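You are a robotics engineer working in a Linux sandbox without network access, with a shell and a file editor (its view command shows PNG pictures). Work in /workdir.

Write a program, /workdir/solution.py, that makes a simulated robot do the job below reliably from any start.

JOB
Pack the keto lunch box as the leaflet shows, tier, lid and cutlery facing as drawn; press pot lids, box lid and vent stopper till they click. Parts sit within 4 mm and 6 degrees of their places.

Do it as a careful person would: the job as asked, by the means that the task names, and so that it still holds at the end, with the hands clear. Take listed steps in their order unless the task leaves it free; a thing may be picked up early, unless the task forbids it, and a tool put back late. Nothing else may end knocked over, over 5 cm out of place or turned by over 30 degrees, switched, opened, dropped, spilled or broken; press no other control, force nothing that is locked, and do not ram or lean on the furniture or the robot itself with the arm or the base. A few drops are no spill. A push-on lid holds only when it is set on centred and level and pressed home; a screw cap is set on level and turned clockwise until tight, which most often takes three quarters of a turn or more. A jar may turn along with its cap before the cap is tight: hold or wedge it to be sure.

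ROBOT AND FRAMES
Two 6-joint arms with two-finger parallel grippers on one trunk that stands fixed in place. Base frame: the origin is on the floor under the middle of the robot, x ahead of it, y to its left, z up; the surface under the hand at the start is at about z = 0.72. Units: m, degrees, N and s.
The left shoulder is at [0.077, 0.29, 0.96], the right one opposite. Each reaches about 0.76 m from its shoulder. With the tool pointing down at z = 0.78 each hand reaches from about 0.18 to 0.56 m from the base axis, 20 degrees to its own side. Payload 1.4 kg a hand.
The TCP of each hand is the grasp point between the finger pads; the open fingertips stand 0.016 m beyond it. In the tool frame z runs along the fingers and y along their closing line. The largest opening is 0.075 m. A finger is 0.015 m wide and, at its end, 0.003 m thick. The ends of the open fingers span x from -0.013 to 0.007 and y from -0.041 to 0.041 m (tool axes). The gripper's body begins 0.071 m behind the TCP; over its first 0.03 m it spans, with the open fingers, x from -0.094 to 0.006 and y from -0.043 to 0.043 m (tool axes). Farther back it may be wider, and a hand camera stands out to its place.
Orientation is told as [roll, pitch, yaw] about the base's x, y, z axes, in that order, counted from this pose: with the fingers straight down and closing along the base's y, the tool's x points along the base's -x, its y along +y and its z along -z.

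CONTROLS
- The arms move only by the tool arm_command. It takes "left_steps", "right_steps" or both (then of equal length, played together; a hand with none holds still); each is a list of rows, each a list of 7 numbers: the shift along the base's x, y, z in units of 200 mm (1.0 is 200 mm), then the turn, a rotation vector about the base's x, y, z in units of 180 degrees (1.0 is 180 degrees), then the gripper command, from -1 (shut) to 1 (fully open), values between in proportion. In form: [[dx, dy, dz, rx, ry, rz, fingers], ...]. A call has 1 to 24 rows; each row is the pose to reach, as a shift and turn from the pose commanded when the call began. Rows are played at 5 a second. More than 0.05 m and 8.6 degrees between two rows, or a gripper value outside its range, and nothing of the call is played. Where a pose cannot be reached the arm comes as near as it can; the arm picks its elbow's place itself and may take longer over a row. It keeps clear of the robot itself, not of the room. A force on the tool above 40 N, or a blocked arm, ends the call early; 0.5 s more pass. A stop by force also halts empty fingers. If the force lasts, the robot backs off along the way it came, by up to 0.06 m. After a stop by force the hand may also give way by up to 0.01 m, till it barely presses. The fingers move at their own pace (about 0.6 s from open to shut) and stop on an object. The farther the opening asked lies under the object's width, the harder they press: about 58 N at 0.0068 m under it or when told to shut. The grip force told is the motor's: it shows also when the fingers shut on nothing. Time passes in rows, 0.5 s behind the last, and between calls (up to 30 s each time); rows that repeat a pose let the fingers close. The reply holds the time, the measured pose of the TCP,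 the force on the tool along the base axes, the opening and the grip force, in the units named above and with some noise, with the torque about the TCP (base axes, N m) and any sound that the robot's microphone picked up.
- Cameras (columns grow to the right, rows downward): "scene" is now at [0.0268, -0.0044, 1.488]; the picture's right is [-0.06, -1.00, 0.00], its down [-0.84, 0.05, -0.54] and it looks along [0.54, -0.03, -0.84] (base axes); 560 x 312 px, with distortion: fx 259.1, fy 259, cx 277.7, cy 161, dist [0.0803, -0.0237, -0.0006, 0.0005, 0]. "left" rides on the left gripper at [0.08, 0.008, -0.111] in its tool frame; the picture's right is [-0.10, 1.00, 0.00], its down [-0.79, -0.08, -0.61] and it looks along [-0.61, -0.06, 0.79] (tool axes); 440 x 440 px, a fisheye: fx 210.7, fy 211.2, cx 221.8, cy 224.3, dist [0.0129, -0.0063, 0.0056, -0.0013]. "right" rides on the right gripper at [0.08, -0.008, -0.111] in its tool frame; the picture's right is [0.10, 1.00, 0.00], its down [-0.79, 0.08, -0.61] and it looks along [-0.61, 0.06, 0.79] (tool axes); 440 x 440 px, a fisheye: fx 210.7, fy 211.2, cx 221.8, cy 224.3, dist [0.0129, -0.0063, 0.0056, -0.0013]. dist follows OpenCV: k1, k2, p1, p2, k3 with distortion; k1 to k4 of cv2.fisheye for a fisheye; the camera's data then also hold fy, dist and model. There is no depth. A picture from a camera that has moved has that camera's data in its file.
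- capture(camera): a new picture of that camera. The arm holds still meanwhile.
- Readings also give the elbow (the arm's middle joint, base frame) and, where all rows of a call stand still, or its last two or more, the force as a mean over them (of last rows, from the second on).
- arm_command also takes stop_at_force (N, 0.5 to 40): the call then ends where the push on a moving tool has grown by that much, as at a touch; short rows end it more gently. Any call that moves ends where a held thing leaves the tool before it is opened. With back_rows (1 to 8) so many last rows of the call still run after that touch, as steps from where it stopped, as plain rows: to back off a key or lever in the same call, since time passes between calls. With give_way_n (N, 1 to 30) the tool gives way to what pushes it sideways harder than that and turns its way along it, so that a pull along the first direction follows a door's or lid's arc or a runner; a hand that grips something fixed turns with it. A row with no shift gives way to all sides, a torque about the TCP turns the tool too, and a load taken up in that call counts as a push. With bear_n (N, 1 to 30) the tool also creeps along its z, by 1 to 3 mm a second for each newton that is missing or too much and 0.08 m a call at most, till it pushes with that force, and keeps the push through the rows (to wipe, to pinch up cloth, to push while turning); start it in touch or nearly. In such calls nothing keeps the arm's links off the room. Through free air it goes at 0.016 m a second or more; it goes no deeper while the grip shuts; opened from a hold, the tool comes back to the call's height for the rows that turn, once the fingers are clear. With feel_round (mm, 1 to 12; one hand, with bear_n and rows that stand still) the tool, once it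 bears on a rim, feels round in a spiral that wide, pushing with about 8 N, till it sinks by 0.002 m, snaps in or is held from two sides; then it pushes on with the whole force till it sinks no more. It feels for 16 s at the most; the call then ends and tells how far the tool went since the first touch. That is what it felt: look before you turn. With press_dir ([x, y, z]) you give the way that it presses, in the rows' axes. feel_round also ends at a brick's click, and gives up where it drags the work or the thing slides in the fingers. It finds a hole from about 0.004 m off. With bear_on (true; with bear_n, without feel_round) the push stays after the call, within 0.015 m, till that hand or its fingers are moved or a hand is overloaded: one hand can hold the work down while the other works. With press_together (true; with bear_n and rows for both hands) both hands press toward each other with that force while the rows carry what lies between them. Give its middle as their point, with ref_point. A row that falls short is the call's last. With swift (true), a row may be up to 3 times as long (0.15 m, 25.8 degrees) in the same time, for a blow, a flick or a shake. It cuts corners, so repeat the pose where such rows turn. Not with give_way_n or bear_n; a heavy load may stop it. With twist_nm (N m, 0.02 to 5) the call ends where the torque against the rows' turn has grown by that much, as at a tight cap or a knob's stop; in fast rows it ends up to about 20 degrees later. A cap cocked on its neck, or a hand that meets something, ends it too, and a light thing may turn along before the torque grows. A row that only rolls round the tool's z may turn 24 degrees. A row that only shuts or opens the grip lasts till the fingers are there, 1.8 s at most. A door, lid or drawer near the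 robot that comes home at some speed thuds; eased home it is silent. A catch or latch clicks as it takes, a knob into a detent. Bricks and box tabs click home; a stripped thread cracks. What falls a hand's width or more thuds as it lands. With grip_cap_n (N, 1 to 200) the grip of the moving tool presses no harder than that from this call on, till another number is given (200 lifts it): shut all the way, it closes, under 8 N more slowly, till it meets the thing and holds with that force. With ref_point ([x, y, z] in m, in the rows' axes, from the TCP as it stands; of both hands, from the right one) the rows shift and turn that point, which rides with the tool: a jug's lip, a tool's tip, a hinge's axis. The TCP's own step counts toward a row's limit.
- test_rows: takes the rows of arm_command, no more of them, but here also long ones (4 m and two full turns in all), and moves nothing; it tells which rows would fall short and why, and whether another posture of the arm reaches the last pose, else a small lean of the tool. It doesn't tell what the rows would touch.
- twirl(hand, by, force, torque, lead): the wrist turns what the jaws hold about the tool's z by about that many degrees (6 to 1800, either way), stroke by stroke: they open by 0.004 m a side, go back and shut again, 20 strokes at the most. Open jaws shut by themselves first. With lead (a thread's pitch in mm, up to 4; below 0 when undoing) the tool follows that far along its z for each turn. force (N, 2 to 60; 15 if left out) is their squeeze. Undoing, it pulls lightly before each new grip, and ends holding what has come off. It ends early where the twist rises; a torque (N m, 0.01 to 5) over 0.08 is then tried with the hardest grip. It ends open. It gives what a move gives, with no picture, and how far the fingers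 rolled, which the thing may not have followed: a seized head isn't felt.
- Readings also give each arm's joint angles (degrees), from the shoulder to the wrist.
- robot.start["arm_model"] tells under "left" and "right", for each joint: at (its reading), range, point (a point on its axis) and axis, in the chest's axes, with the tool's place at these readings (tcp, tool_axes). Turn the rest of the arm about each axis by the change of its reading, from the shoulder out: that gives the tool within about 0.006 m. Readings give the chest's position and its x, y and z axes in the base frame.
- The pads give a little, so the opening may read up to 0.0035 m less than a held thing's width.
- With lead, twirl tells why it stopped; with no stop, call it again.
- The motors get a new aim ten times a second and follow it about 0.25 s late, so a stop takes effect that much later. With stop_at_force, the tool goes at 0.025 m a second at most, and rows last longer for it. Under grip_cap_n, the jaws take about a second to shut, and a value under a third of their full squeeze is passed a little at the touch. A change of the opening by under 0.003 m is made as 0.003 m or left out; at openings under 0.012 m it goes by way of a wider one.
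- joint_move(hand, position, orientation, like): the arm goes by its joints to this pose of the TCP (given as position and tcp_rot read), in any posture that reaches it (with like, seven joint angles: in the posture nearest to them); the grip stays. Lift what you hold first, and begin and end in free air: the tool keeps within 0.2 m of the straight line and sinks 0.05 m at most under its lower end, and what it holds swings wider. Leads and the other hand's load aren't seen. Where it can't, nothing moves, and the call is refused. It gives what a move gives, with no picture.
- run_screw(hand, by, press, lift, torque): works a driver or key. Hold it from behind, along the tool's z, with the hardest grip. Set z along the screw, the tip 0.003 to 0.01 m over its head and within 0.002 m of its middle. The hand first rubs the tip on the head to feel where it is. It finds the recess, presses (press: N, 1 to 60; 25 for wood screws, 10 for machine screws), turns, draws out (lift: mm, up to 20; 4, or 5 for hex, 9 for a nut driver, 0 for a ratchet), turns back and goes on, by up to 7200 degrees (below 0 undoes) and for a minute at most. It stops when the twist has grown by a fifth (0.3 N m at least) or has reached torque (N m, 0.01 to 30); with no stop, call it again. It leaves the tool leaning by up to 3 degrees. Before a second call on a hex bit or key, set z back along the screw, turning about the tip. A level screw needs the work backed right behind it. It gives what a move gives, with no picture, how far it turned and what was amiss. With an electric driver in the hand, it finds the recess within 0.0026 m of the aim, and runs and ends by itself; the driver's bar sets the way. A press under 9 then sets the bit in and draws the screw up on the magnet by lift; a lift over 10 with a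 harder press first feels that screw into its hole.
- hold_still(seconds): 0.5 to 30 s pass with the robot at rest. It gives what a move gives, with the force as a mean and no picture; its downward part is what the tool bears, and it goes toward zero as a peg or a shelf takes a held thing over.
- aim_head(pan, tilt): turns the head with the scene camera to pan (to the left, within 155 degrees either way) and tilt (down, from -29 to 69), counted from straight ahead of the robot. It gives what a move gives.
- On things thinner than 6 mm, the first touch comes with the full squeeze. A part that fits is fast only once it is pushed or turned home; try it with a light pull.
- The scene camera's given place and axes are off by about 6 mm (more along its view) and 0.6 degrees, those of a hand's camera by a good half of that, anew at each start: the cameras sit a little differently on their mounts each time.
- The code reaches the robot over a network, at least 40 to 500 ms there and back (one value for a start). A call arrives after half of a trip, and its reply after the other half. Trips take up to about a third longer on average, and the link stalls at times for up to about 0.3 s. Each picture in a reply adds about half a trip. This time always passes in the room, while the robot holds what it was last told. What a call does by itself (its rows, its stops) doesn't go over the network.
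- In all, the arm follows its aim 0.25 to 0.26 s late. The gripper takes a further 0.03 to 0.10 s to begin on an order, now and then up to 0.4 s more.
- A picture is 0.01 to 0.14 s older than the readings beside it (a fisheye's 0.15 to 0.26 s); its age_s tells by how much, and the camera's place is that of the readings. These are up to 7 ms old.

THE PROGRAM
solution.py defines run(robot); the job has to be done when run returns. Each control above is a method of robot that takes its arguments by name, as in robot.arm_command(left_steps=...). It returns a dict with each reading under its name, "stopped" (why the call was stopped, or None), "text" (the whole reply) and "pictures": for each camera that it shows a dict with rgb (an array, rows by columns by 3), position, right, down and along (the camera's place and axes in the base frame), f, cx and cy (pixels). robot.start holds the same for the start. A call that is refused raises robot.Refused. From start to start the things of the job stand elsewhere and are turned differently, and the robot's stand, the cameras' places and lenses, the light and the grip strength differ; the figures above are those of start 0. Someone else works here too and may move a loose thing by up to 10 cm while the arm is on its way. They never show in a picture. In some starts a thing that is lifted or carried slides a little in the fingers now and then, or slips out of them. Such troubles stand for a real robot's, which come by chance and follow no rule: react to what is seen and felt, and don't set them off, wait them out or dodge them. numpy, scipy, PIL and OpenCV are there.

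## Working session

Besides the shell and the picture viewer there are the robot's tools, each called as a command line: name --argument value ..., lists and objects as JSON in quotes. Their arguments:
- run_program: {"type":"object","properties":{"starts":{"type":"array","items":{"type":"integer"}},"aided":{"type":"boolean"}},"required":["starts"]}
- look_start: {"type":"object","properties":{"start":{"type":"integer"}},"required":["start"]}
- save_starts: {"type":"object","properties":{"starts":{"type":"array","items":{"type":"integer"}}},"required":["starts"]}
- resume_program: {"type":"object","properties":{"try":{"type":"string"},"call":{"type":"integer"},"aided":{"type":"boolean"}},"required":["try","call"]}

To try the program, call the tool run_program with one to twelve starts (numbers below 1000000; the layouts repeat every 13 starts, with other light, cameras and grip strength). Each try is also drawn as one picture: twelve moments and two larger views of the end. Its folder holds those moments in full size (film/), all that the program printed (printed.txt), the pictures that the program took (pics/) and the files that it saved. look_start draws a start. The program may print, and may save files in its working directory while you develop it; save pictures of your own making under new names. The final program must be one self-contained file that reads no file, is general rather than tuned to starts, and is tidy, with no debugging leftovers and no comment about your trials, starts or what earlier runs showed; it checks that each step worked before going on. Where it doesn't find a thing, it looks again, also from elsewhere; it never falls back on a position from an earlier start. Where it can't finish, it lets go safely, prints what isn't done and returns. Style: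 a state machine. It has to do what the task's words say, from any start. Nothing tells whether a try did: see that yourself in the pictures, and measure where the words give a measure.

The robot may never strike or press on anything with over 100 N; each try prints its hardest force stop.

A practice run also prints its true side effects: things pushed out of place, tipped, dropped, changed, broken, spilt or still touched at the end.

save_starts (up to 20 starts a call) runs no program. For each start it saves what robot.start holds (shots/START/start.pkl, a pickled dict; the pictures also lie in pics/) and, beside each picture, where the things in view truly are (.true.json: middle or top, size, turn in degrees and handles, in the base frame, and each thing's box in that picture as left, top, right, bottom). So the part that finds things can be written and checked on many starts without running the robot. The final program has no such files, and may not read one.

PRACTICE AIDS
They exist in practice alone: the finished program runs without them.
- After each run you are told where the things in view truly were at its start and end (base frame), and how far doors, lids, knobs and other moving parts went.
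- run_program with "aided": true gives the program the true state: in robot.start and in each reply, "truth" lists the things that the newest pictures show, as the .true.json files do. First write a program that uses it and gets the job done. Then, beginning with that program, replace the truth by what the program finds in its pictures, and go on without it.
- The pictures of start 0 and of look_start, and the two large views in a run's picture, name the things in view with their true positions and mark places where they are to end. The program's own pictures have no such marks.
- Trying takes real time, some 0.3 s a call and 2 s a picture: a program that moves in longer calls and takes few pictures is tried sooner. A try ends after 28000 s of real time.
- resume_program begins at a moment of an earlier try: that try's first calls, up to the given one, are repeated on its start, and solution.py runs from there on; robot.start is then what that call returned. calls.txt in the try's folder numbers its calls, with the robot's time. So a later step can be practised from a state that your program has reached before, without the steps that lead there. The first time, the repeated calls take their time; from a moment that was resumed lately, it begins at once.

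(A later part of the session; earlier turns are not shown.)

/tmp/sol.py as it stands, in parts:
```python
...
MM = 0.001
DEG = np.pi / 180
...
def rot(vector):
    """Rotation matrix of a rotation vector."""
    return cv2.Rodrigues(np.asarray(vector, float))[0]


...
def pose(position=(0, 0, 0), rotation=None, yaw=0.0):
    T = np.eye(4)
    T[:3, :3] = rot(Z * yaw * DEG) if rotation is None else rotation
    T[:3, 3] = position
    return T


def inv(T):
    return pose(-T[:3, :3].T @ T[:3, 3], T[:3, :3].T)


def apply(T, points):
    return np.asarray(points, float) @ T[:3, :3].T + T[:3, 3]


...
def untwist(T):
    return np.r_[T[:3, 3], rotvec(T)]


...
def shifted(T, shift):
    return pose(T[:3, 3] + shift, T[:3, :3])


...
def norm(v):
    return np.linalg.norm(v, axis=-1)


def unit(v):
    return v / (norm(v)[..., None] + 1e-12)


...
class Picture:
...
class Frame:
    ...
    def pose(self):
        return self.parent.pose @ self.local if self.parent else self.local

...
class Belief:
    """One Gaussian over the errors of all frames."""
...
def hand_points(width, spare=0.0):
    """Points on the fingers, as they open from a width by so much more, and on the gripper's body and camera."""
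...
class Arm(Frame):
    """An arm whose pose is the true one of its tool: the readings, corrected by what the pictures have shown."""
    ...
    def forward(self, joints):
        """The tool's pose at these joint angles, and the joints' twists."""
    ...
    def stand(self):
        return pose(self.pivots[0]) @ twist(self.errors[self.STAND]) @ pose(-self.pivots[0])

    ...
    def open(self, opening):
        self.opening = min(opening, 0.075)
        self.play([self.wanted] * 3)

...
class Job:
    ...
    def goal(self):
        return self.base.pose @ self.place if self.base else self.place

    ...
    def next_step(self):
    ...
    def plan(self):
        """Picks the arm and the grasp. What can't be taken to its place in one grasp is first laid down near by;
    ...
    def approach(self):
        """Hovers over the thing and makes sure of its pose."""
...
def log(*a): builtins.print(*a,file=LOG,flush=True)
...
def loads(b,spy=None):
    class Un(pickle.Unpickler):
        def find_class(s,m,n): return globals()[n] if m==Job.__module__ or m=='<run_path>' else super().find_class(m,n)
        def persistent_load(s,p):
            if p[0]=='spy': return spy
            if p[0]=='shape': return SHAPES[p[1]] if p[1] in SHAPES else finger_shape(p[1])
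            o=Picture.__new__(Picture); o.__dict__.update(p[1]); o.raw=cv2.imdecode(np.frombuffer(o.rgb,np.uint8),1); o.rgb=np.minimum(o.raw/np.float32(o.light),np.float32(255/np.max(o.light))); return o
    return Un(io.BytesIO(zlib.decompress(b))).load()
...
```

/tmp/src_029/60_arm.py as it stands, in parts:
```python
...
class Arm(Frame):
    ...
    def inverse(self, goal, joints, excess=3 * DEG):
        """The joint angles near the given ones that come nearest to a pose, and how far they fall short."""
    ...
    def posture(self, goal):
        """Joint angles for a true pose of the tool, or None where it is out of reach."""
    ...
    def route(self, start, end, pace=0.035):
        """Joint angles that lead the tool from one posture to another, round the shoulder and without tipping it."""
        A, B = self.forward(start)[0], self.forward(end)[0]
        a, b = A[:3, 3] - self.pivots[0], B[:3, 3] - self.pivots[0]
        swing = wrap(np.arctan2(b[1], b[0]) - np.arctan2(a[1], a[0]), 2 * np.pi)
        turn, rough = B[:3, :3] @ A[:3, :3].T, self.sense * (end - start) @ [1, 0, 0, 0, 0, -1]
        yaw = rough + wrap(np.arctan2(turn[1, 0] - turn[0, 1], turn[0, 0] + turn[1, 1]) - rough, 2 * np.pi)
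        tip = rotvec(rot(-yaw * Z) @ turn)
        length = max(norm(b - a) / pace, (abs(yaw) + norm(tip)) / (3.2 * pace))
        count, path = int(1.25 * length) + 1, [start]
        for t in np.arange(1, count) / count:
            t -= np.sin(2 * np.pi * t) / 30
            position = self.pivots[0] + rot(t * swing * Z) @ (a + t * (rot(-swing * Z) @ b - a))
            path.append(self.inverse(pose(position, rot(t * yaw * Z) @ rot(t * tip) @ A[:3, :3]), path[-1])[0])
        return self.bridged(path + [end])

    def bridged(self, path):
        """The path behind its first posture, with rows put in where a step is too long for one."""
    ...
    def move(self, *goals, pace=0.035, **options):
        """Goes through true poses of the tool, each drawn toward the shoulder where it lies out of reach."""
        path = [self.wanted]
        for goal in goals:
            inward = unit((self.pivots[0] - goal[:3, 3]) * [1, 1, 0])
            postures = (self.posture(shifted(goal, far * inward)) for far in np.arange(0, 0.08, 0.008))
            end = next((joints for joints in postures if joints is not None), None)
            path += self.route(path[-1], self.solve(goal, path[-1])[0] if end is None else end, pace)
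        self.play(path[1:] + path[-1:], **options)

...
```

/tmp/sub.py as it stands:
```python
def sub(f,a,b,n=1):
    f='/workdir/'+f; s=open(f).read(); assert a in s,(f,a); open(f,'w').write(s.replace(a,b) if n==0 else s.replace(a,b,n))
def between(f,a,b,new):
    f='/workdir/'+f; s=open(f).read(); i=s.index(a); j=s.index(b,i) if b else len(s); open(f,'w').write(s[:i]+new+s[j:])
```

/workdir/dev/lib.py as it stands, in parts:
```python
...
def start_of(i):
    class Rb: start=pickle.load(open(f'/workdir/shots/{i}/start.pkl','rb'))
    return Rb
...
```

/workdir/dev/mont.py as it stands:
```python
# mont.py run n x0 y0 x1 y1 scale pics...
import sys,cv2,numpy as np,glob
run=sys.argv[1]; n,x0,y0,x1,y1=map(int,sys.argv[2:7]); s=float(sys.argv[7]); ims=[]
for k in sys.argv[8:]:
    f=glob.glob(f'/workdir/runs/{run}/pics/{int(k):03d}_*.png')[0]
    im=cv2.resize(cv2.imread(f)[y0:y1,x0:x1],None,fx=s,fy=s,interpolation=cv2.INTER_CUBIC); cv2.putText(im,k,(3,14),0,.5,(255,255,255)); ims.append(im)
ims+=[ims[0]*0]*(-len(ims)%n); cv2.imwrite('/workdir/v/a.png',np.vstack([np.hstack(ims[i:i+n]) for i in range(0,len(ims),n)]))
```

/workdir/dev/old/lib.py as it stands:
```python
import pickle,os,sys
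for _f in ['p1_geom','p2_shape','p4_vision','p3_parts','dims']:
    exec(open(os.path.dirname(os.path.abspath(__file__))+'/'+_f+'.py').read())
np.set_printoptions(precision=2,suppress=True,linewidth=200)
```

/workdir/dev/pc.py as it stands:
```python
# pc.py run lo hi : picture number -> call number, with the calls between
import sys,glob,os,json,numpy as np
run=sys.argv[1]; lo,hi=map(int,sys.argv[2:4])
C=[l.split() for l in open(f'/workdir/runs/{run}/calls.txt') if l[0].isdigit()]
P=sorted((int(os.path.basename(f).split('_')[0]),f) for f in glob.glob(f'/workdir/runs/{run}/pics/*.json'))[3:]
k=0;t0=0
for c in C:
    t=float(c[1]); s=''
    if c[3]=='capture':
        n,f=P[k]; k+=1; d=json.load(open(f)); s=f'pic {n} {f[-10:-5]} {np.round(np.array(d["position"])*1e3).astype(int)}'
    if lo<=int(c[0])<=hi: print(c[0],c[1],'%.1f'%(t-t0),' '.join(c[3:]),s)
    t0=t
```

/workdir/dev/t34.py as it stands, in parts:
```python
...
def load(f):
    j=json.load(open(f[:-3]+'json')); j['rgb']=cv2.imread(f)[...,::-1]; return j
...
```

run_program --starts '[80,56,46,60,83,50]' --aided true

```text
start 80: the program ran to its end; ended at 841 s after 230 calls; force stops 0; side effects: none; picture: runs/031_start80/film.png
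truly, at the start (base frame, m): upper tier middle [0.575, 0.214, 0.752], turned 6.0 degrees; dip pot middle [0.56, -0.394, 0.748], turned -90.0 degrees; hard boiled egg middle [0.56, -0.242, 0.758], turned -90.0 degrees; hard boiled egg middle [0.56, -0.318, 0.758], turned -90.0 degrees; dip pot middle [0.56, -0.47, 0.748], turned -90.0 degrees; waxed cheese round middle [0.637, -0.242, 0.737], turned -90.0 degrees; waxed cheese round middle [0.637, -0.318, 0.737], turned -90.0 degrees; almond cup middle [0.475, -0.56, 0.742], turned -90.0 degrees; lunch fork middle [0.388, 0.028, 0.739], turned -90.0 degrees; lunch spoon middle [0.388, -0.128, 0.739], turned -90.0 degrees; divider middle [0.446, 0.002, 0.758], turned -90.0 degrees; divider middle [0.486, 0.002, 0.758], turned -90.0 degrees; ice pack middle [0.475, -0.442, 0.737], turned 0.0 degrees; egg cradle middle [0.474, -0.28, 0.752], turned 0.0 degrees; olive cup middle [0.555, -0.56, 0.742], turned -90.0 degrees; blueberry cup middle [0.635, -0.56, 0.742], turned -90.0 degrees
truly, at the end (base frame, m): upper tier middle [0.575, 0.214, 0.752], turned 6.0 degrees; dip pot middle [0.56, -0.394, 0.748], turned -90.0 degrees; hard boiled egg middle [0.563, -0.241, 0.758], turned -87.0 degrees; hard boiled egg middle [0.361, -0.378, 0.753], turned -82.0 degrees; dip pot middle [0.56, -0.47, 0.748], turned -90.0 degrees; waxed cheese round middle [0.637, -0.242, 0.737], turned -90.0 degrees; waxed cheese round middle [0.637, -0.318, 0.737], turned -90.0 degrees; almond cup middle [0.475, -0.56, 0.742], turned -90.0 degrees; lunch fork middle [0.387, 0.028, 0.739], turned -90.0 degrees; lunch spoon middle [0.387, -0.128, 0.739], turned -90.0 degrees; divider middle [0.325, -0.336, 0.754], turned 180.0 degrees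; divider middle [0.324, -0.416, 0.754], turned 179.0 degrees; ice pack middle [0.475, -0.442, 0.737], turned 0.0 degrees; egg cradle middle [0.324, -0.376, 0.748], turned -91.0 degrees; olive cup middle [0.555, -0.56, 0.742], turned -90.0 degrees; blueberry cup middle [0.635, -0.56, 0.742], turned -90.0 degrees
SKIPPED 6
done 21 real 1833

start 56: the program ran to its end; ended at 787 s after 236 calls; force stops 0; side effects: none; picture: runs/031_start56/film.png
truly, at the start (base frame, m): upper tier middle [0.543, 0.211, 0.752], turned -5.0 degrees; dip pot middle [0.551, -0.397, 0.748], turned -90.0 degrees; hard boiled egg middle [0.551, -0.245, 0.758], turned -90.0 degrees; hard boiled egg middle [0.551, -0.321, 0.758], turned -90.0 degrees; dip pot middle [0.551, -0.473, 0.748], turned -90.0 degrees; waxed cheese round middle [0.628, -0.245, 0.737], turned -90.0 degrees; waxed cheese round middle [0.628, -0.321, 0.737], turned -90.0 degrees; almond cup middle [0.465, -0.563, 0.742], turned -90.0 degrees; lunch fork middle [0.388, 0.028, 0.739], turned -90.0 degrees; lunch spoon middle [0.388, -0.128, 0.739], turned -90.0 degrees; divider middle [0.446, 0.002, 0.758], turned -90.0 degrees; divider middle [0.486, 0.002, 0.758], turned -90.0 degrees; ice pack middle [0.466, -0.445, 0.737], turned 0.0 degrees; egg cradle middle [0.465, -0.283, 0.752], turned 0.0 degrees; olive cup middle [0.545, -0.563, 0.742], turned -90.0 degrees; blueberry cup middle [0.625, -0.563, 0.742], turned -90.0 degrees
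truly, at the end (base frame, m): upper tier middle [0.543, 0.211, 0.752], turned -5.0 degrees; dip pot middle [0.551, -0.397, 0.748], turned -90.0 degrees; hard boiled egg middle [0.291, -0.376, 0.753], turned 155.0 degrees; hard boiled egg middle [0.365, -0.375, 0.753], turned -97.0 degrees; dip pot middle [0.551, -0.473, 0.748], turned -90.0 degrees; waxed cheese round middle [0.628, -0.245, 0.737], turned -90.0 degrees; waxed cheese round middle [0.628, -0.321, 0.737], turned -90.0 degrees; almond cup middle [0.465, -0.563, 0.742], turned -90.0 degrees; lunch fork middle [0.388, 0.028, 0.739], turned -90.0 degrees; lunch spoon middle [0.388, -0.128, 0.739], turned -90.0 degrees; divider middle [0.327, -0.336, 0.754], turned 180.0 degrees; divider middle [0.327, -0.416, 0.754], turned -180.0 degrees; ice pack middle [0.466, -0.445, 0.737], turned 0.0 degrees; egg cradle middle [0.327, -0.374, 0.748], turned -89.0 degrees; olive cup middle [0.545, -0.563, 0.742], turned -90.0 degrees; blueberry cup middle [0.625, -0.563, 0.742], turned -90.0 degrees
done 21 real 1833

start 46: the program ran to its end; ended at 912 s after 239 calls; force stops 0; side effects: none; picture: runs/031_start46/film.png
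truly, at the start (base frame, m): upper tier middle [0.579, 0.208, 0.752], turned -2.0 degrees; dip pot middle [0.56, -0.394, 0.748], turned -90.0 degrees; hard boiled egg middle [0.56, -0.242, 0.758], turned -90.0 degrees; hard boiled egg middle [0.56, -0.318, 0.758], turned -90.0 degrees; dip pot middle [0.56, -0.47, 0.748], turned -90.0 degrees; waxed cheese round middle [0.637, -0.242, 0.737], turned -90.0 degrees; waxed cheese round middle [0.637, -0.318, 0.737], turned -90.0 degrees; almond cup middle [0.475, -0.56, 0.742], turned -90.0 degrees; lunch fork middle [0.388, 0.028, 0.739], turned -90.0 degrees; lunch spoon middle [0.388, -0.128, 0.739], turned -90.0 degrees; divider middle [0.446, 0.002, 0.758], turned -90.0 degrees; divider middle [0.486, 0.002, 0.758], turned -90.0 degrees; ice pack middle [0.475, -0.442, 0.737], turned 0.0 degrees; egg cradle middle [0.474, -0.28, 0.752], turned 0.0 degrees; olive cup middle [0.555, -0.56, 0.742], turned -90.0 degrees; blueberry cup middle [0.635, -0.56, 0.742], turned -90.0 degrees
truly, at the end (base frame, m): upper tier middle [0.579, 0.208, 0.752], turned -2.0 degrees; dip pot middle [0.56, -0.394, 0.748], turned -90.0 degrees; hard boiled egg middle [0.564, -0.243, 0.758], turned -92.0 degrees; hard boiled egg middle [0.361, -0.382, 0.753], turned -82.0 degrees; dip pot middle [0.56, -0.47, 0.748], turned -90.0 degrees; waxed cheese round middle [0.637, -0.242, 0.737], turned -90.0 degrees; waxed cheese round middle [0.637, -0.318, 0.737], turned -90.0 degrees; almond cup middle [0.475, -0.56, 0.742], turned -90.0 degrees; lunch fork middle [0.388, 0.028, 0.739], turned -90.0 degrees; lunch spoon middle [0.388, -0.128, 0.739], turned -90.0 degrees; divider middle [0.325, -0.342, 0.754], turned 179.0 degrees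; divider middle [0.324, -0.422, 0.754], turned 180.0 degrees; ice pack middle [0.475, -0.442, 0.737], turned 0.0 degrees; egg cradle middle [0.324, -0.382, 0.748], turned -91.0 degrees; olive cup middle [0.555, -0.56, 0.742], turned -90.0 degrees; blueberry cup middle [0.635, -0.56, 0.742], turned -90.0 degrees
SKIPPED 6
done 21 real 1929

start 60: the program ran to its end; ended at 896 s after 240 calls; force stops 0; side effects: none; picture: runs/031_start60/film.png
truly, at the start (base frame, m): upper tier middle [0.54, 0.2, 0.752], turned -1.0 degrees; dip pot middle [0.527, -0.401, 0.748], turned -87.0 degrees; hard boiled egg middle [0.518, -0.25, 0.758], turned -87.0 degrees; hard boiled egg middle [0.522, -0.325, 0.758], turned -87.0 degrees; dip pot middle [0.532, -0.477, 0.748], turned -87.0 degrees; waxed cheese round middle [0.595, -0.245, 0.737], turned -87.0 degrees; waxed cheese round middle [0.599, -0.321, 0.737], turned -87.0 degrees; almond cup middle [0.452, -0.572, 0.742], turned -87.0 degrees; lunch fork middle [0.388, 0.028, 0.739], turned -90.0 degrees; lunch spoon middle [0.388, -0.128, 0.739], turned -90.0 degrees; divider middle [0.446, 0.002, 0.758], turned -90.0 degrees; divider middle [0.486, 0.002, 0.758], turned -90.0 degrees; ice pack middle [0.445, -0.454, 0.737], turned 3.0 degrees; egg cradle middle [0.434, -0.293, 0.752], turned 3.0 degrees; olive cup middle [0.532, -0.567, 0.742], turned -87.0 degrees; blueberry cup middle [0.612, -0.562, 0.742], turned -87.0 degrees
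truly, at the end (base frame, m): upper tier middle [0.54, 0.2, 0.752], turned -1.0 degrees; dip pot middle [0.527, -0.401, 0.748], turned -87.0 degrees; hard boiled egg middle [0.522, -0.249, 0.758], turned -78.0 degrees; hard boiled egg middle [0.336, -0.398, 0.753], turned -77.0 degrees; dip pot middle [0.532, -0.477, 0.748], turned -87.0 degrees; waxed cheese round middle [0.595, -0.245, 0.737], turned -87.0 degrees; waxed cheese round middle [0.599, -0.321, 0.737], turned -87.0 degrees; almond cup middle [0.452, -0.572, 0.742], turned -87.0 degrees; lunch fork middle [0.388, 0.028, 0.739], turned -90.0 degrees; lunch spoon middle [0.388, -0.128, 0.739], turned -90.0 degrees; divider middle [0.299, -0.358, 0.754], turned 180.0 degrees; divider middle [0.299, -0.439, 0.754], turned 180.0 degrees; ice pack middle [0.445, -0.454, 0.737], turned 3.0 degrees; egg cradle middle [0.299, -0.398, 0.748], turned -90.0 degrees; olive cup middle [0.532, -0.567, 0.742], turned -87.0 degrees; blueberry cup middle [0.612, -0.562, 0.742], turned -87.0 degrees
SKIPPED 6
done 21 real 2039

start 83: the program ran to its end; ended at 893 s after 238 calls; force stops 0; side effects: none; picture: runs/031_start83/film.png
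truly, at the start (base frame, m): upper tier middle [0.579, 0.209, 0.752], turned 4.0 degrees; dip pot middle [0.56, -0.394, 0.748], turned -90.0 degrees; hard boiled egg middle [0.56, -0.242, 0.758], turned -90.0 degrees; hard boiled egg middle [0.56, -0.318, 0.758], turned -90.0 degrees; dip pot middle [0.56, -0.47, 0.748], turned -90.0 degrees; waxed cheese round middle [0.637, -0.242, 0.737], turned -90.0 degrees; waxed cheese round middle [0.637, -0.318, 0.737], turned -90.0 degrees; almond cup middle [0.475, -0.56, 0.742], turned -90.0 degrees; lunch fork middle [0.388, 0.028, 0.739], turned -90.0 degrees; lunch spoon middle [0.388, -0.128, 0.739], turned -90.0 degrees; divider middle [0.446, 0.002, 0.758], turned -90.0 degrees; divider middle [0.486, 0.002, 0.758], turned -90.0 degrees; ice pack middle [0.475, -0.442, 0.737], turned 0.0 degrees; egg cradle middle [0.474, -0.28, 0.752], turned 0.0 degrees; olive cup middle [0.555, -0.56, 0.742], turned -90.0 degrees; blueberry cup middle [0.635, -0.56, 0.742], turned -90.0 degrees
truly, at the end (base frame, m): upper tier middle [0.579, 0.209, 0.752], turned 4.0 degrees; dip pot middle [0.56, -0.394, 0.748], turned -90.0 degrees; hard boiled egg middle [0.564, -0.24, 0.758], turned -85.0 degrees; hard boiled egg middle [0.364, -0.373, 0.753], turned -81.0 degrees; dip pot middle [0.56, -0.47, 0.748], turned -90.0 degrees; waxed cheese round middle [0.637, -0.242, 0.737], turned -90.0 degrees; waxed cheese round middle [0.637, -0.318, 0.737], turned -90.0 degrees; almond cup middle [0.475, -0.56, 0.742], turned -90.0 degrees; lunch fork middle [0.388, 0.028, 0.739], turned -90.0 degrees; lunch spoon middle [0.388, -0.128, 0.739], turned -90.0 degrees; divider middle [0.328, -0.333, 0.754], turned 180.0 degrees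; divider middle [0.327, -0.412, 0.754], turned 180.0 degrees; ice pack middle [0.475, -0.442, 0.737], turned 0.0 degrees; egg cradle middle [0.327, -0.373, 0.748], turned -91.0 degrees; olive cup middle [0.555, -0.56, 0.742], turned -90.0 degrees; blueberry cup middle [0.635, -0.56, 0.742], turned -90.0 degrees
SKIPPED 6
done 21 real 2076

start 50: the program ran to its end; ended at 969 s after 290 calls; force stops 6, the hardest at 40 N; side effects: none; picture: runs/031_start50/film.png
truly, at the start (base frame, m): upper tier middle [0.562, 0.21, 0.752], turned -2.0 degrees; dip pot middle [0.56, -0.394, 0.748], turned -90.0 degrees; hard boiled egg middle [0.56, -0.242, 0.758], turned -90.0 degrees; hard boiled egg middle [0.56, -0.318, 0.758], turned -90.0 degrees; dip pot middle [0.56, -0.47, 0.748], turned -90.0 degrees; waxed cheese round middle [0.637, -0.242, 0.737], turned -90.0 degrees; waxed cheese round middle [0.637, -0.318, 0.737], turned -90.0 degrees; almond cup middle [0.475, -0.56, 0.742], turned -90.0 degrees; lunch fork middle [0.388, 0.028, 0.739], turned -90.0 degrees; lunch spoon middle [0.388, -0.128, 0.739], turned -90.0 degrees; divider middle [0.446, 0.002, 0.758], turned -90.0 degrees; divider middle [0.486, 0.002, 0.758], turned -90.0 degrees; ice pack middle [0.475, -0.442, 0.737], turned 0.0 degrees; egg cradle middle [0.474, -0.28, 0.752], turned 0.0 degrees; olive cup middle [0.555, -0.56, 0.742], turned -90.0 degrees; blueberry cup middle [0.635, -0.56, 0.742], turned -90.0 degrees
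truly, at the end (base frame, m): upper tier middle [0.562, 0.21, 0.752], turned -2.0 degrees; dip pot middle [0.561, -0.394, 0.748], turned -90.0 degrees; hard boiled egg middle [0.594, -0.29, 0.749], turned 128.0 degrees; hard boiled egg middle [0.371, -0.374, 0.753], turned -81.0 degrees; dip pot middle [0.561, -0.47, 0.748], turned -90.0 degrees; waxed cheese round middle [0.638, -0.242, 0.737], turned -90.0 degrees; waxed cheese round middle [0.638, -0.318, 0.737], turned -90.0 degrees; almond cup middle [0.475, -0.56, 0.742], turned -90.0 degrees; lunch fork middle [0.388, 0.028, 0.739], turned -90.0 degrees; lunch spoon middle [0.388, -0.128, 0.739], turned -90.0 degrees; divider middle [0.333, -0.334, 0.754], turned 180.0 degrees; divider middle [0.333, -0.414, 0.754], turned -180.0 degrees; ice pack middle [0.476, -0.442, 0.737], turned 0.0 degrees; egg cradle middle [0.334, -0.373, 0.748], turned -90.0 degrees; olive cup middle [0.555, -0.56, 0.742], turned -90.0 degrees; blueberry cup middle [0.635, -0.56, 0.742], turned -90.0 degrees
SKIPPED 6
done 21 real 2123
```

```bash
cd /workdir; for s in 80 56 46 60 83 50; do echo "== $s"; grep -E "^(AFTER|DROPPED|SKIPPED|  grasp|  truth|(seek|plan|approach|lost|recover|check|give_up|finish) [56] )|err\[.*tilt.*/.*xxx" runs/031_start$s/log.txt | awk '/ [56] |truth \[0.[23].*0.753|DROP|SKIP|grasp/' | sed -E 's/ real=[0-9]+//; s/ t=[0-9]+//; s/  grasp right/ g/; s/ egg//' | awk '/^approach 5/{p=1} p' | awk '/SKIPPED/{print;exit} {print}' | cut -c1-150 | tr '\n' ';' | cut -c1-1500; echo; done
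```

```text
== 80
approach 5 #64;DROPPED 5 row 2 of 3 height 75;recover 5 #74;lost 5 #77;seek 5 #80;AFTER 5 truth [([0.56, -0.242, 0.758], -90.0, 0), ([0.564, -0.319, 0.758], -92.0, 26)] belief True [ 575.8 -318.8  756.7] tilt 22 yaw 2;plan 5 #86; g lean 14 yaw -7 -> -0 [ 574.2 -318.4  764.2] [ 367.1 -378.8  760. ];approach 5 #86;check 5 #108;  truth [0.36, -0.378, 0.753] [0.722, 0.784] -81.0 6;plan 6 #111; g lean -0 yaw -100 -> -0 [ 570.  -243.9  765.2] [ 300.7 -378.7  760.9];approach 6 #111;DROPPED 6 row 2 of 3 height 75;recover 6 #125;lost 6 #128;seek 6 #131;AFTER 6 truth [([0.563, -0.241, 0.758], -87.0, 22), ([0.36, -0.378, 0.753], -81.0, 6)] belief True [ 573.  -238.6  756.8] tilt 19 yaw -1;plan 6 #138; g lean 11 yaw -98 -> 170 [ 574.9 -239.6  763.9] [ 296.6 -377.   760.9];seek 6 #138;AFTER 6 truth [([0.563, -0.241, 0.758], -87.0, 22), ([0.36, -0.378, 0.753], -81.0, 6)] belief True [ 572.7 -238.4  757.4] tilt 19 yaw 1;plan 6 #144; g lean 10 yaw -96 -> 170 [ 574.6 -239.4  764.4] [ 296.3 -376.9  760.9];seek 6 #144;AFTER 6 truth [([0.563, -0.241, 0.758], -87.0, 22), ([0.36, -0.378, 0.753], -81.0, 6)] belief True [ 572.4 -237.7  757. ] tilt 19 yaw -2;plan 6 #150; g lean 11 yaw -99 -> 170 [ 574.3 -238.7  764.1] [ 296.  -376.6  760.9];seek 6 #150;AFTER 6 truth [([0.563, -0.241, 0.758], -87.0, 22), ([0.36, -0.378, 0.753], -81.0, 6)] belief True [ 572.2 -237.6  757.2] tilt 19 yaw -2;plan 6 #156; g lean 11 yaw -99 -> 170 [ 574.  -238.6  764.2] [ 295.9 -376.5  760.8];seek 6 #156;AFTER 6 truth [([0.

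== 56
approach 5 #62;DROPPED 5 row 2 of 3 height 76;recover 5 #73;lost 5 #76;seek 5 #79;AFTER 5 truth [([0.551, -0.245, 0.758], -90.0, 0), ([0.553, -0.322, 0.757], -95.0, 18)] belief True [ 549.9 -325.8  756.8] tilt 12 yaw -1;plan 5 #85; g lean 8 yaw -3 -> 0 [ 549.9 -326.2  764.1] [ 357.9 -377.   761. ];approach 5 #85;check 5 #109;  truth [0.365, -0.374, 0.753] [0.723, 0.784] -94.0 7;plan 6 #112; g lean -4 yaw 80 -> -0 [ 548.3 -246.9  764.9] [ 289.7 -377.8  760.5];approach 6 #112;DROPPED 6 row 2 of 3 height 78;recover 6 #124;lost 6 #127;seek 6 #130;AFTER 6 truth [([0.553, -0.243, 0.757], -85.0, 16), ([0.365, -0.374, 0.753], -94.0, 7)] belief True [ 549.1 -247.5  757.7] tilt 12 yaw -2;plan 6 #136; g lean -7 yaw 119 -> 0 [ 548.8 -244.1  764.3] [ 289.5 -377.4  760.5];approach 6 #136;check 6 #165; g lean 4 yaw 90 -> -0 [442.5   0.8 780.2] [ 324.1 -339.3  777. ]; g lean 16 yaw 89 -> -0 [486.4   0.3 779.9] [ 320.  -418.8  777. ];

== 46
approach 5 #67;DROPPED 5 row 3 of 3 height 76;recover 5 #80;lost 5 #83;seek 5 #86;AFTER 5 truth [([0.56, -0.242, 0.758], -90.0, 0), ([0.564, -0.319, 0.758], -96.0, 32)] belief True [ 573.6 -314.9  756.8] tilt 28 yaw 3;plan 5 #92; g lean 9 yaw -11 -> -0 [ 572.6 -315.4  764.4] [ 365.2 -380.2  760.2];approach 5 #92;check 5 #116;  truth [0.362, -0.382, 0.753] [0.723, 0.784] -84.0 7;plan 6 #119; g lean -0 yaw 100 -> -0 [ 568.1 -236.   765. ] [ 298.9 -379.4  760.4];approach 6 #119;DROPPED 6 row 1 of 3 height 77;recover 6 #132;lost 6 #135;seek 6 #138;AFTER 6 truth [([0.564, -0.243, 0.758], -92.0, 26), ([0.362, -0.382, 0.753], -84.0, 7)] belief True [ 572.2 -238.8  757.3] tilt 23 yaw 11;plan 6 #145; g lean 12 yaw 107 -> 10 [ 574.4 -237.6  764.2] [ 298.9 -379.5  760.4];seek 6 #145;AFTER 6 truth [([0.564, -0.243, 0.758], -92.0, 26), ([0.362, -0.382, 0.753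], -84.0, 7)] belief True [ 572.5 -238.8  757.3] tilt 22 yaw 0;plan 6 #151; g lean 9 yaw 98 -> 10 [ 574.8 -237.5  764.2] [ 299.1 -379.6  760.4];seek 6 #151;AFTER 6 truth [([0.564, -0.243, 0.758], -92.0, 26), ([0.362, -0.382, 0.753], -84.0, 7)] belief True [ 572.6 -238.7  757.1] tilt 23 yaw 3;plan 6 #157; g lean 9 yaw 100 -> 10 [ 575.  -237.3  763.9] [ 299.3 -379.6  760.4];seek 6 #157;AFTER 6 truth [([0.564, -0.243, 0.758], -92.0, 26), ([0.362, -0.382, 0.753], -84.0, 7)] belief True [ 572.8 -238.6  757.2] tilt 22 yaw 7;plan 6 #163; g lean 11 yaw 103 -> 10 [ 575.  -237.3  764.2] [ 299.5 -379.5  760.4];seek 6 #163;AFTER 6 truth [([0.564, 

== 60
approach 5 #67;DROPPED 5 row 1 of 3 height 75;recover 5 #77;lost 5 #80;seek 5 #83;AFTER 5 truth [([0.518, -0.25, 0.758], -87.0, 0), ([0.526, -0.326, 0.758], -89.0, 31)] belief True [ 529.6 -327.3  756.6] tilt 29 yaw 9;plan 5 #89; g lean 3 yaw -14 -> -0 [ 529.6 -327.2  764.2] [ 332.8 -399.5  760.6];approach 5 #89;check 5 #119;  truth [0.335, -0.398, 0.753] [0.723, 0.784] -77.0 7;plan 6 #122; g lean -8 yaw -60 -> -0 [ 521.  -254.   764.9] [ 266.5 -399.8  760.4];approach 6 #122;DROPPED 6 row 2 of 3 height 74;recover 6 #133;lost 6 #136;seek 6 #139;AFTER 6 truth [([0.522, -0.249, 0.758], -78.0, 36), ([0.335, -0.398, 0.753], -77.0, 7)] belief True [ 525.7 -249.3  753.8] tilt 55 yaw 63;plan 6 #145; g lean -56 yaw -33 -> -150 [ 533.1 -249.4  755.1] [ 260.8 -401.7  760.4];seek 6 #145;AFTER 6 truth [([0.522, -0.249, 0.758], -78.0, 36), ([0.335, -0.398, 0.753], -77.0, 7)] belief True [ 525.8 -249.3  753.6] tilt 53 yaw 64;plan 6 #151; g lean -56 yaw -27 -> -150 [ 533.2 -249.3  755.1] [ 260.9 -401.7  760.4];seek 6 #151;AFTER 6 truth [([0.522, -0.249, 0.758], -78.0, 36), ([0.335, -0.398, 0.753], -77.0, 7)] belief True [ 524.5 -250.9  757.8] tilt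 34 yaw 4;plan 6 #157; g lean -23 yaw -64 -> -150 [ 529.9 -253.3  762.4] [ 260.9 -401.7  760.4];seek 6 #157;AFTER 6 truth [([0.522, -0.249, 0.758], -78.0, 36), ([0.335, -0.398, 0.753], -77.0, 7)] belief True [ 524.5 -250.8  757.4] tilt 36 yaw 33;plan 6 #163; g lean -35 yaw -42 -> -150 [ 530.7 -252.1  761.4] [ 261.  -401.8  760.4];seek 6 #163;AFTER 6

== 83
approach 5 #68;DROPPED 5 row 3 of 3 height 74;recover 5 #78;lost 5 #81;seek 5 #84;AFTER 5 truth [([0.56, -0.242, 0.758], -90.0, 0), ([0.563, -0.317, 0.758], -86.0, 24)] belief True [ 570.5 -321.6  756.9] tilt 22 yaw -3;plan 5 #90; g lean 11 yaw 1 -> -0 [ 569.5 -320.8  764.3] [ 366.  -379.1  760.5];approach 5 #90;check 5 #114;  truth [0.364, -0.374, 0.753] [0.723, 0.784] -83.0 5;plan 6 #117; g lean -0 yaw -90 -> -0 [ 566.3 -248.3  765. ] [ 298.9 -378.5  760.7];approach 6 #117;DROPPED 6 row 1 of 3 height 76;recover 6 #129;lost 6 #132;seek 6 #135;AFTER 6 truth [([0.564, -0.24, 0.758], -85.0, 28), ([0.364, -0.374, 0.753], -83.0, 5)] belief True [ 570.1 -244.5  757.3] tilt 26 yaw -3;plan 6 #142; g lean 10 yaw -89 -> 180 [ 573.1 -245.3  764. ] [ 295.1 -378.8  760.7];seek 6 #142;AFTER 6 truth [([0.564, -0.24, 0.758], -85.0, 28), ([0.364, -0.374, 0.753], -83.0, 5)] belief True [ 569.8 -244.7  757.9] tilt 26 yaw -3;plan 6 #148; g lean 9 yaw -89 -> 180 [ 572.7 -245.5  764.6] [ 295.2 -378.8  760.7];seek 6 #148;AFTER 6 truth [([0.564, -0.24, 0.758], -85.0, 28), ([0.364, -0.374, 0.753], -83.0, 5)] belief True [ 569.7 -244.9  758.5] tilt 24 yaw -2;plan 6 #154; g lean 8 yaw -88 -> 180 [ 572.5 -245.8  765.3] [ 295.2 -378.8  760.7];seek 6 #154;AFTER 6 truth [([0.564, -0.24, 0.758], -85.0, 28), ([0.364, -0.374, 0.753], -83.0, 5)] belief True [ 569.9 -244.5  757.8] tilt 26 yaw -2;plan 6 #160; g lean 9 yaw -88 -> 180 [ 572.8 -245.4  764.5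] [ 295.3 -378.8  760.8];seek 6 #160;AFTER 6 truth [([0.56

== 50
approach 5 #68;DROPPED 5 row 2 of 3 height 76;recover 5 #79;lost 5 #82;seek 5 #85;AFTER 5 truth [([0.56, -0.242, 0.758], -90.0, 0), ([0.562, -0.319, 0.757], -93.0, 15)] belief True [ 563.2 -327.4  756.4] tilt 10 yaw -0;plan 5 #91; g lean 12 yaw -12 -> 0 [ 562.5 -328.1  763.7] [ 369.4 -380.6  761. ];approach 5 #91;check 5 #114;  truth [0.371, -0.374, 0.753] [0.722, 0.785] -81.0 7;plan 6 #117; g lean -0 yaw -80 -> -0 [ 561.6 -252.2  765. ] [ 300.6 -381.1  760.8];approach 6 #117;DROPPED 6 row 3 of 3 height 81;recover 6 #127;lost 6 #130;seek 6 #133;AFTER 6 truth [([0.562, -0.243, 0.757], -82.0, 14), ([0.371, -0.374, 0.753], -81.0, 7)] belief True [ 563.3 -251.   756.9] tilt 9 yaw 0;plan 6 #139; g lean -7 yaw -111 -> 0 [ 563.2 -254.2  763.6] [ 301.  -381.2  760.7];approach 6 #139;seek 6 #142;AFTER 6 truth [([0.591, -0.29, 0.749], 133.0, 113), ([0.371, -0.374, 0.753], -81.0, 7)] belief True [ 589.6 -300.   749.4] tilt 61 yaw 55;plan 6 #149; g lean 25 yaw 74 -> 0 [ 584.2 -298.1  754.3] [ 302.1 -381.7  760.5];approach 6 #149;recover 6 #155;plan 6 #159; g lean 25 yaw 74 -> 0 [ 584.3 -298.1  754.6] [ 302.2 -381.6  760.5];approach 6 #159;plan 6 #171; g lean 25 yaw 75 -> -0 [ 584.3 -298.1  754.6] [ 302.2 -381.6  760.5];approach 6 #171;plan 6 #184; g lean 25 yaw 74 -> -0 [ 584.3 -298.3  754.7] [ 302.2 -381.6  760.5];approach 6 #184;recover 6 #187;plan 6 #191; g lean 25 yaw 75 -> -0 [ 584.3 -298.7  754.6] [ 302.  -381.9  760.6];approach 6 #191;recover 6 #196;plan 6 #200; g lean 25 yaw 75 -
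```

```bash
cd /workdir && cp /tmp/src_029/30_parts.py /tmp/src_029/80_job.py src/ && diff -r src /tmp/src_029; dev/build.sh; python3 - <<'P'
import glob,re,numpy as np
for f in sorted(glob.glob('/workdir/runs/031_start*/log.txt')):
    L=open(f).read().split('\n'); print(f[14:25],end=' ')
    for i,l in enumerate(L):
        if re.match(r'pick 1[12] ',l):
            t=[]
            for m in L[i+1:i+30]:
                if m.startswith(('align','lower','next_step')): break
                t+=re.findall(r'tilt ([\d.]+/\d+)',m)
            print(l[5:7],t[:3],end=' ')
    print([l.split(' #')[0] for l in L if re.match(r'(retry|lost|recover|seek) 1[12]',l)],[l[9:] for l in L if l.startswith('  errors')][-2:])
P
awk '/^seek 6 /{p=1} p' runs/031_start50/log.txt | head -16 | cut -c1-190
```

```text
diff -r src/50_belief.py /tmp/src_029/50_belief.py
101,103c101
<         """The thing's pose, set upright about one of its points unless it clearly leans. A divider may lean far in
<         its rack and would jam there if it were lifted so: the fingers right it about a point near its foot."""
<         point, limit = (point * [1, 1, 0.4], 14) if self.name == "divider" else (point, 5)
---
>         """The thing's pose, set upright about one of its points unless it clearly leans."""
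105c103
<         return upright if tilt_of(self.pose) < limit else self.pose
---
>         return upright if tilt_of(self.pose) < 5 else self.pose
031_start46 11 ['2.6/3', '0.5/0', '1.0/1'] 12 ['2.9/3', '0.1/0', '1.2/1'] [] ['1:0.34 11:0.26', '1:0.32 12:0.44']
031_start50 11 ['2.3/3', '0.5/0', '2.1/2'] 12 ['2.8/2', '0.6/0', '1.4/1'] [] ['1:0.15 11:0.12', '1:0.17 12:0.06']
031_start56 11 ['2.1/3', '0.5/0', '2.4/2'] 12 ['2.7/3', '0.4/1', '0.5/1'] [] ['1:0.37 11:0.26', '1:0.39 12:0.02']
031_start60 11 ['2.5/3', '0.4/0', '2.1/2'] 12 ['2.8/2', '0.3/0', '1.0/1'] [] ['1:0.19 11:0.18', '1:0.18 12:0.18']
031_start80 11 ['2.1/3', '0.7/0', '1.9/2'] 12 ['0.7/0', '0.2/0', '1.2/1'] [] ['1:0.23 11:0.26', '1:0.23 12:0.31']
031_start83 11 ['2.6/3', '0.3/1', '1.4/1'] 12 ['2.5/3', '0.5/1', '1.3/1'] [] ['1:0.29 11:0.27', '1:0.27 12:0.30']
seek 6 egg #133 t=436 real=968
  look #135 cam[-0.2 -0.5 -0.7]
  look #137 cam[-0.1  1.9  0.2]
  look #139 cam[-0.3 -0.7 -0.1]
AFTER 6 egg truth [([0.562, -0.243, 0.757], -82.0, 14), ([0.371, -0.374, 0.753], -81.0, 7)] belief True [ 563.3 -251.   756.9] tilt 9 yaw 0
next_step 6 egg #139 t=452 real=1008
plan 6 egg #139 t=452 real=1008
  grasp right lean -7 yaw -111 -> 0 [ 563.2 -254.2  763.6] [ 301.  -381.2  760.7]
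approach 6 egg #139 t=452 real=1012
  look #142 cam[ 0.5 -0.8 -0.4] | egg 20 0.01 d[-0.  0. -0.][-0. -0.  0.] | err[-27.8  39.    7.9] tilt 9.3/113
next_step 6 egg #142 t=476 real=1050
seek 6 egg #142 t=476 real=1050
  look #145 cam[ 0.8 -0.7 -0.5]
  look #147 cam[0.3 0.7 0.1]
  look #149 cam[-0.2 -1.2  0.2]
AFTER 6 egg truth [([0.591, -0.29, 0.749], 133.0, 113), ([0.371, -0.374, 0.753], -81.0, 7)] belief True [ 589.6 -300.   749.4] tilt 61 yaw 55
```

```bash
cd /workdir && python3 dev/pc.py 031_start50 133 146; grep -n "#14[0-2]" runs/031_start50/log.txt | cut -c1-200; python3 dev/mont.py 031_start50 4 0 0 440 400 0.7 $(python3 dev/pc.py 031_start50 134 146 | awk '$4=="capture"{print $6}' | tail -4)
```

```text
133 436.0 1.2 arm_command 
134 441.5 5.5 arm_command 
135 441.7 0.2 capture pic 168 right [ 455 -264  931]
136 445.5 3.8 arm_command 
137 445.8 0.3 capture pic 171 right [ 469 -187  930]
138 451.8 6.0 arm_command 
139 452.0 0.2 capture pic 173 right [ 502 -325  936]
140 472.0 20.0 arm_command 
141 476.0 4.0 arm_command 
142 476.2 0.2 capture pic 177 right [ 584 -181  952]
143 482.3 6.1 arm_command 
144 484.4 2.1 arm_command 
145 484.7 0.3 capture pic 180 right [ 467 -260  928]
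146 488.6 3.9 arm_command 
179:  look #142 cam[ 0.5 -0.8 -0.4] | egg 20 0.01 d[-0.  0. -0.][-0. -0.  0.] | err[-27.8  39.    7.9] tilt 9.3/113
180:next_step 6 egg #142 t=476 real=1050
181:seek 6 egg #142 t=476 real=1050
```

View /workdir/v/a.png

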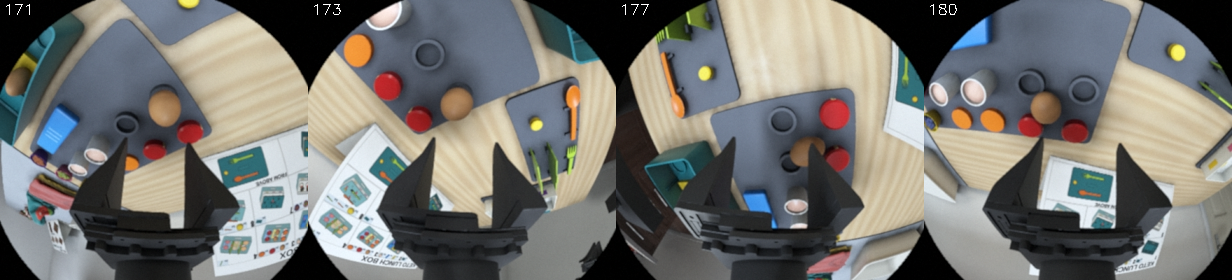

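```bash
cd /workdir && cat dev/moved.py | head -20; timeout 100 python3 dev/moved.py 026 2>&1 | cut -c1-200 | head -30; cat > dev/t81.py <<'P'
exec(open('/workdir/dev/lib.py').read())
J,name=loads(open(sorted(glob.glob('/workdir/runs/031_start50/s0139.pkl'))[0],'rb').read())
paths=[]
def play(self,path,**o): paths.append(path); self.wanted=path[-1]; raise Stopped
Arm.play=play
J.next_step(); J.plan()
try: J.approach()
except Stopped: pass
a=J.arm; H=np.vstack(hand_points(.075))
for q in paths[0]:
    T=a.stand()@a.forward(q+a.errors[a.OFFSET])[0]; print((T[:3,3]*1e3).round(),'low %.0f'%(apply(T,H)[:,2].min()*1e3),(q/DEG).round())
P
timeout 120 python3 dev/t81.py | awk 'NR%3==1'
```

```text
"""planner with moved things: python3 moved.py seed n steps [nomove]"""
from mock import *
rng=np.random.default_rng(int(sys.argv[1])); N=int(sys.argv[2]); steps=eval(sys.argv[3]); MOVE='nomove' not in sys.argv
def clear(J,t,T):
    P=apply(T,np.vstack([t.shape.edges[:,:3],t.shape.corners]))
    if P[:,0].min()<.25 or P[:,0].max()>.70 or P[:,1].min()<-.63: return False
    if J.bench.room(P,[t])<.004: return False
    for o in J.bench.known:
        if o is not t and t.shape.gap(apply(inv(T)@o.pose,np.vstack([o.shape.edges[:,:3],o.shape.corners])))<.004: return False
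    return True
for k in steps:
    res=[]; t0=time.time()
    for n in range(N):
        i=int(rng.integers(13)); J=make(i); J.state=''; J.use=lambda s:setattr(J,'arm',J.bench.arms[s])
        for a in J.bench.arms.values():
            a.errors[:12]=rng.normal(size=12)*np.r_[spread(5,4,.5,.1),np.array([.5,.7,.7,1,1.5,1])*DEG]; a.correct(0)
        while J.done<k:
            J.next_step(); t=J.thing
            if J.done==0: t.put(None,J.bench.free_spot(t,J.STATION),np.zeros(6))
            else: t.put(J.steps[J.step.base].thing,J.step.place,np.zeros(6))
Traceback (most recent call last):
  File "/workdir/dev/moved.py", line 3, in <module>
    rng=np.random.default_rng(int(sys.argv[1])); N=int(sys.argv[2]); steps=eval(sys.argv[3]); MOVE='nomove' not in sys.argv
                                                       ~~~~~~~~^^^
IndexError: list index out of range
[ 554. -245.  849.] low 832 [  8.  54.  56.  60.  81. -49.]
[ 554. -246.  848.] low 831 [  8.  54.  54.  60.  84. -38.]
[ 555. -246.  848.] low 830 [  9.  56.  51.  62.  87. -26.]
[ 556. -246.  848.] low 830 [  9.  60.  45.  66.  90. -14.]
[ 544. -249.  836.] low 817 [ 8. 64. 39. 72. 93. -1.]
[ 515. -253.  817.] low 796 [ 8. 67. 39. 78. 95. 14.]
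[ 493. -256.  808.] low 784 [ 6. 69. 39. 83. 95. 29.]
[ 493. -255.  798.] low 772 [ 5. 71. 39. 84. 94. 43.]
[ 500. -253.  791.] low 765 [ 3. 71. 39. 84. 92. 57.]
[ 511. -252.  792.] low 766 [ 2. 71. 39. 84. 90. 70.]
[ 523. -252.  799.] low 774 [ 1. 70. 39. 84. 87. 82.]
[ 538. -252.  814.] low 789 [-0. 68. 39. 84. 84. 92.]
[ 564. -253.  844.] low 822 [ -1.  65.  39.  81.  82. 102.]
[ 564. -254.  844.] low 822 [ -1.  62.  44.  79.  81. 106.]
```

```bash
cd /workdir && cat > dev/t82.py <<'P'
# dips of routes between consecutive hand-camera poses
exec(open('/workdir/dev/lib.py').read())
B=Belief(); arms={h:Arm(B,start_of(0),h) for h in('left','right')}; H=np.vstack(hand_points(.06))
res=[];t0=time.time()
for d in sorted(glob.glob('/workdir/runs/02[79]_start*')):
    last={}
    for n,f in sorted((int(os.path.basename(f).split('_')[0]),f) for f in glob.glob(d+'/pics/*.json'))[3:]:
        cam=os.path.basename(f)[:-5].split('_')[1]
        if cam=='scene': continue
        j=json.load(open(f)); j['rgb']=np.zeros((2,2,3)); a=arms[cam]; T=Picture(j).camera@inv(a.mount)
        if cam in last:
            A=last[cam]; w=untwist(inv(A)@T)
            if (norm((T-A)[:2,3])>.03 or norm(w[3:])>.3) and max(norm(U[:2,3]-a.pivots[0,:2]) for U in(A,T))>.38:
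                q=[a.posture(U) for U in(A,T)]
                q=[a.inverse(U,a.posture(shifted(U,-.03*X)) if a.posture(shifted(U,-.03*X)) is not None else a.rest,1)[0] if k is None else k for k,U in zip(q,(A,T))]
                if all(norm(untwist(inv(a.forward(k)[0])@U))<.003 for k,U in zip(q,(A,T))):
                    path=a.route(*q); z=[a.forward(k)[0][2,3] for k in path]; low=[apply(a.forward(k)[0],H)[:,2].min() for k in path]
                    res.append((min(A[2,3],T[2,3])-min(z),min(apply(U,H)[:,2].min() for U in(A,T))-min(low),d[-11:],n,cam,len(path),(A[:3,3]*1e3).round(),(T[:3,3]*1e3).round()))
        last[cam]=T
print(len(res),'%.0f s'%(time.time()-t0),'rows',sum(r[5] for r in res),'dips >3,10,20mm:',[sum(r[0]>x for r in res) for x in(.003,.01,.02)],'low',[sum(r[1]>x for r in res) for x in(.003,.01,.02)])
for r in sorted(res,key=lambda r:-max(r[:2]))[:12]: print('%.0f %.0f'%(r[0]*1e3,r[1]*1e3),*r[2:])
P
timeout 280 python3 dev/t82.py > /tmp/old82.txt & 
cp -r src /tmp/src_new 2>/dev/null; sleep 3; python3 - <<'P'
exec(open('/tmp/sub.py').read())
sub('src/60_arm.py','''            path.append(self.inverse(pose(position, rot(t * yaw * Z) @ rot(t * tip) @ A[:3, :3]), path[-1])[0])
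        return self.bridged(path + [end])
''','''            T = pose(position, rot(t * yaw * Z) @ rot(t * tip) @ A[:3, :3])
            options = (self.inverse(nearer, path[-1]) for nearer in self.drawn_in(T))
            reached = next((joints for joints, miss in options if miss < 1 * MM), None)
            path.append(self.inverse(T, path[-1])[0] if reached is None else reached)
        return self.bridged(path + [end])

    def drawn_in(self, T):
        """A pose, and then that pose ever nearer to the shoulder: the tool would sink on its way to one that lies
        out of reach."""
        inward = unit((self.pivots[0] - T[:3, 3]) * [1, 1, 0])
        return (shifted(T, far * inward) for far in np.arange(0, 0.1, 0.008))
''')
sub('src/60_arm.py','''            inward = unit((self.pivots[0] - goal[:3, 3]) * [1, 1, 0])
            postures = (self.posture(shifted(goal, far * inward)) for far in np.arange(0, 0.08, 0.008))
            end = next((joints for joints in postures if joints is not None), None)
''','''            end = next((joints for joints in map(self.posture, self.drawn_in(goal)) if joints is not None), None)
''')
P
timeout 280 python3 dev/t82.py > /tmp/new82.txt; wait; cat /tmp/old82.txt /tmp/new82.txt; timeout 100 python3 dev/t81.py | awk 'NR%3==1'
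```

```text
1330 55 s rows 22070 dips >3,10,20mm: [np.int64(8), np.int64(4), np.int64(3)] low [np.int64(9), np.int64(4), np.int64(3)]
51 57 027_start70 28 right 24 [524. -54. 826.] [ 600. -173.  824.]
26 31 029_start84 176 right 22 [ 549. -477.  843.] [ 542. -474.  827.]
23 24 027_start69 308 right 28 [ 630. -245.  782.] [ 584. -251.  827.]
11 12 027_start69 52 right 38 [504. -79. 977.] [497. -95. 868.]
7 10 029_start77 25 right 26 [469. -79. 922.] [528. -56. 822.]
5 8 027_start64 23 right 26 [470. -78. 922.] [528. -58. 824.]
4 7 029_start83 25 right 27 [465. -71. 923.] [523. -53. 826.]
6 6 027_start68 545 right 20 [ 461. -553.  866.] [ 502. -468.  869.]
3 3 027_start64 162 right 22 [ 561. -473.  822.] [ 532. -404.  828.]
2 2 029_start80 559 right 10 [ 478. -567.  882.] [ 467. -551.  872.]
-0 1 029_start80 618 right 17 [ 328. -387.  877.] [ 616. -549.  878.]
0 1 027_start70 24 right 27 [460. -78. 923.] [524. -54. 826.]
1330 51 s rows 22070 dips >3,10,20mm: [np.int64(0), np.int64(0), np.int64(0)] low [np.int64(0), np.int64(0), np.int64(0)]
-0 1 029_start80 618 right 17 [ 328. -387.  877.] [ 616. -549.  878.]
0 1 027_start67 274 right 23 [ 363. -467.  836.] [ 633. -247.  836.]
-0 1 029_start78 271 right 25 [ 365. -469.  835.] [ 631. -244.  836.]
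-0 0 027_start70 137 right 19 [ 326. -469.  837.] [ 556. -400.  838.]
-0 0 029_start80 317 right 21 [ 289. -465.  835.] [ 633. -398.  837.]
-0 0 027_start64 612 right 18 [ 333. -390.  877.] [ 628. -559.  877.]
-0 0 027_start72 122 right 18 [ 337. -485.  838.] [ 555. -400.  839.]
0 0 029_start80 285 right 23 [ 362. -467.  835.] [ 631. -249.  834.]
-0 0 029_start80 376 right 13 [ 368. -307.  836.] [ 633. -467.  838.]
-0 0 029_start83 177 right 20 [ 327. -463.  834.] [ 553. -400.  834.]
-0 0 029_start80 587 right 12 [ 332. -309.  876.] [ 540. -550.  877.]
-0 0 029_start77 118 right 19 [ 331. -470.  835.] [ 562. -401.  837.]
[ 554. -245.  849.] low 832 [  8.  54.  56.  60.  81. -49.]
[ 554. -246.  848.] low 831 [  8.  54.  54.  60.  84. -38.]
[ 555. -246.  848.] low 830 [  9.  56.  51.  62.  87. -26.]
[ 556. -246.  848.] low 830 [  9.  60.  45.  66.  90. -14.]
[ 549. -248.  848.] low 829 [ 8. 61. 43. 69. 93. -1.]
[ 542. -249.  847.] low 828 [ 8. 63. 39. 73. 95. 14.]
[ 528. -252.  847.] low 828 [ 6. 61. 44. 74. 95. 29.]
[ 521. -254.  847.] low 827 [ 5. 60. 45. 77. 95. 43.]
[ 522. -255.  846.] low 826 [ 3. 61. 43. 80. 92. 57.]
[ 531. -254.  846.] low 825 [ 2. 64. 39. 83. 90. 70.]
[ 539. -254.  845.] low 824 [ 0. 64. 39. 83. 87. 82.]
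[ 548. -254.  845.] low 823 [-1. 63. 42. 82. 84. 92.]
[ 564. -253.  844.] low 822 [ -1.  65.  39.  81.  82. 102.]
[ 564. -254.  844.] low 822 [ -1.  62.  44.  79.  81. 106.]
```

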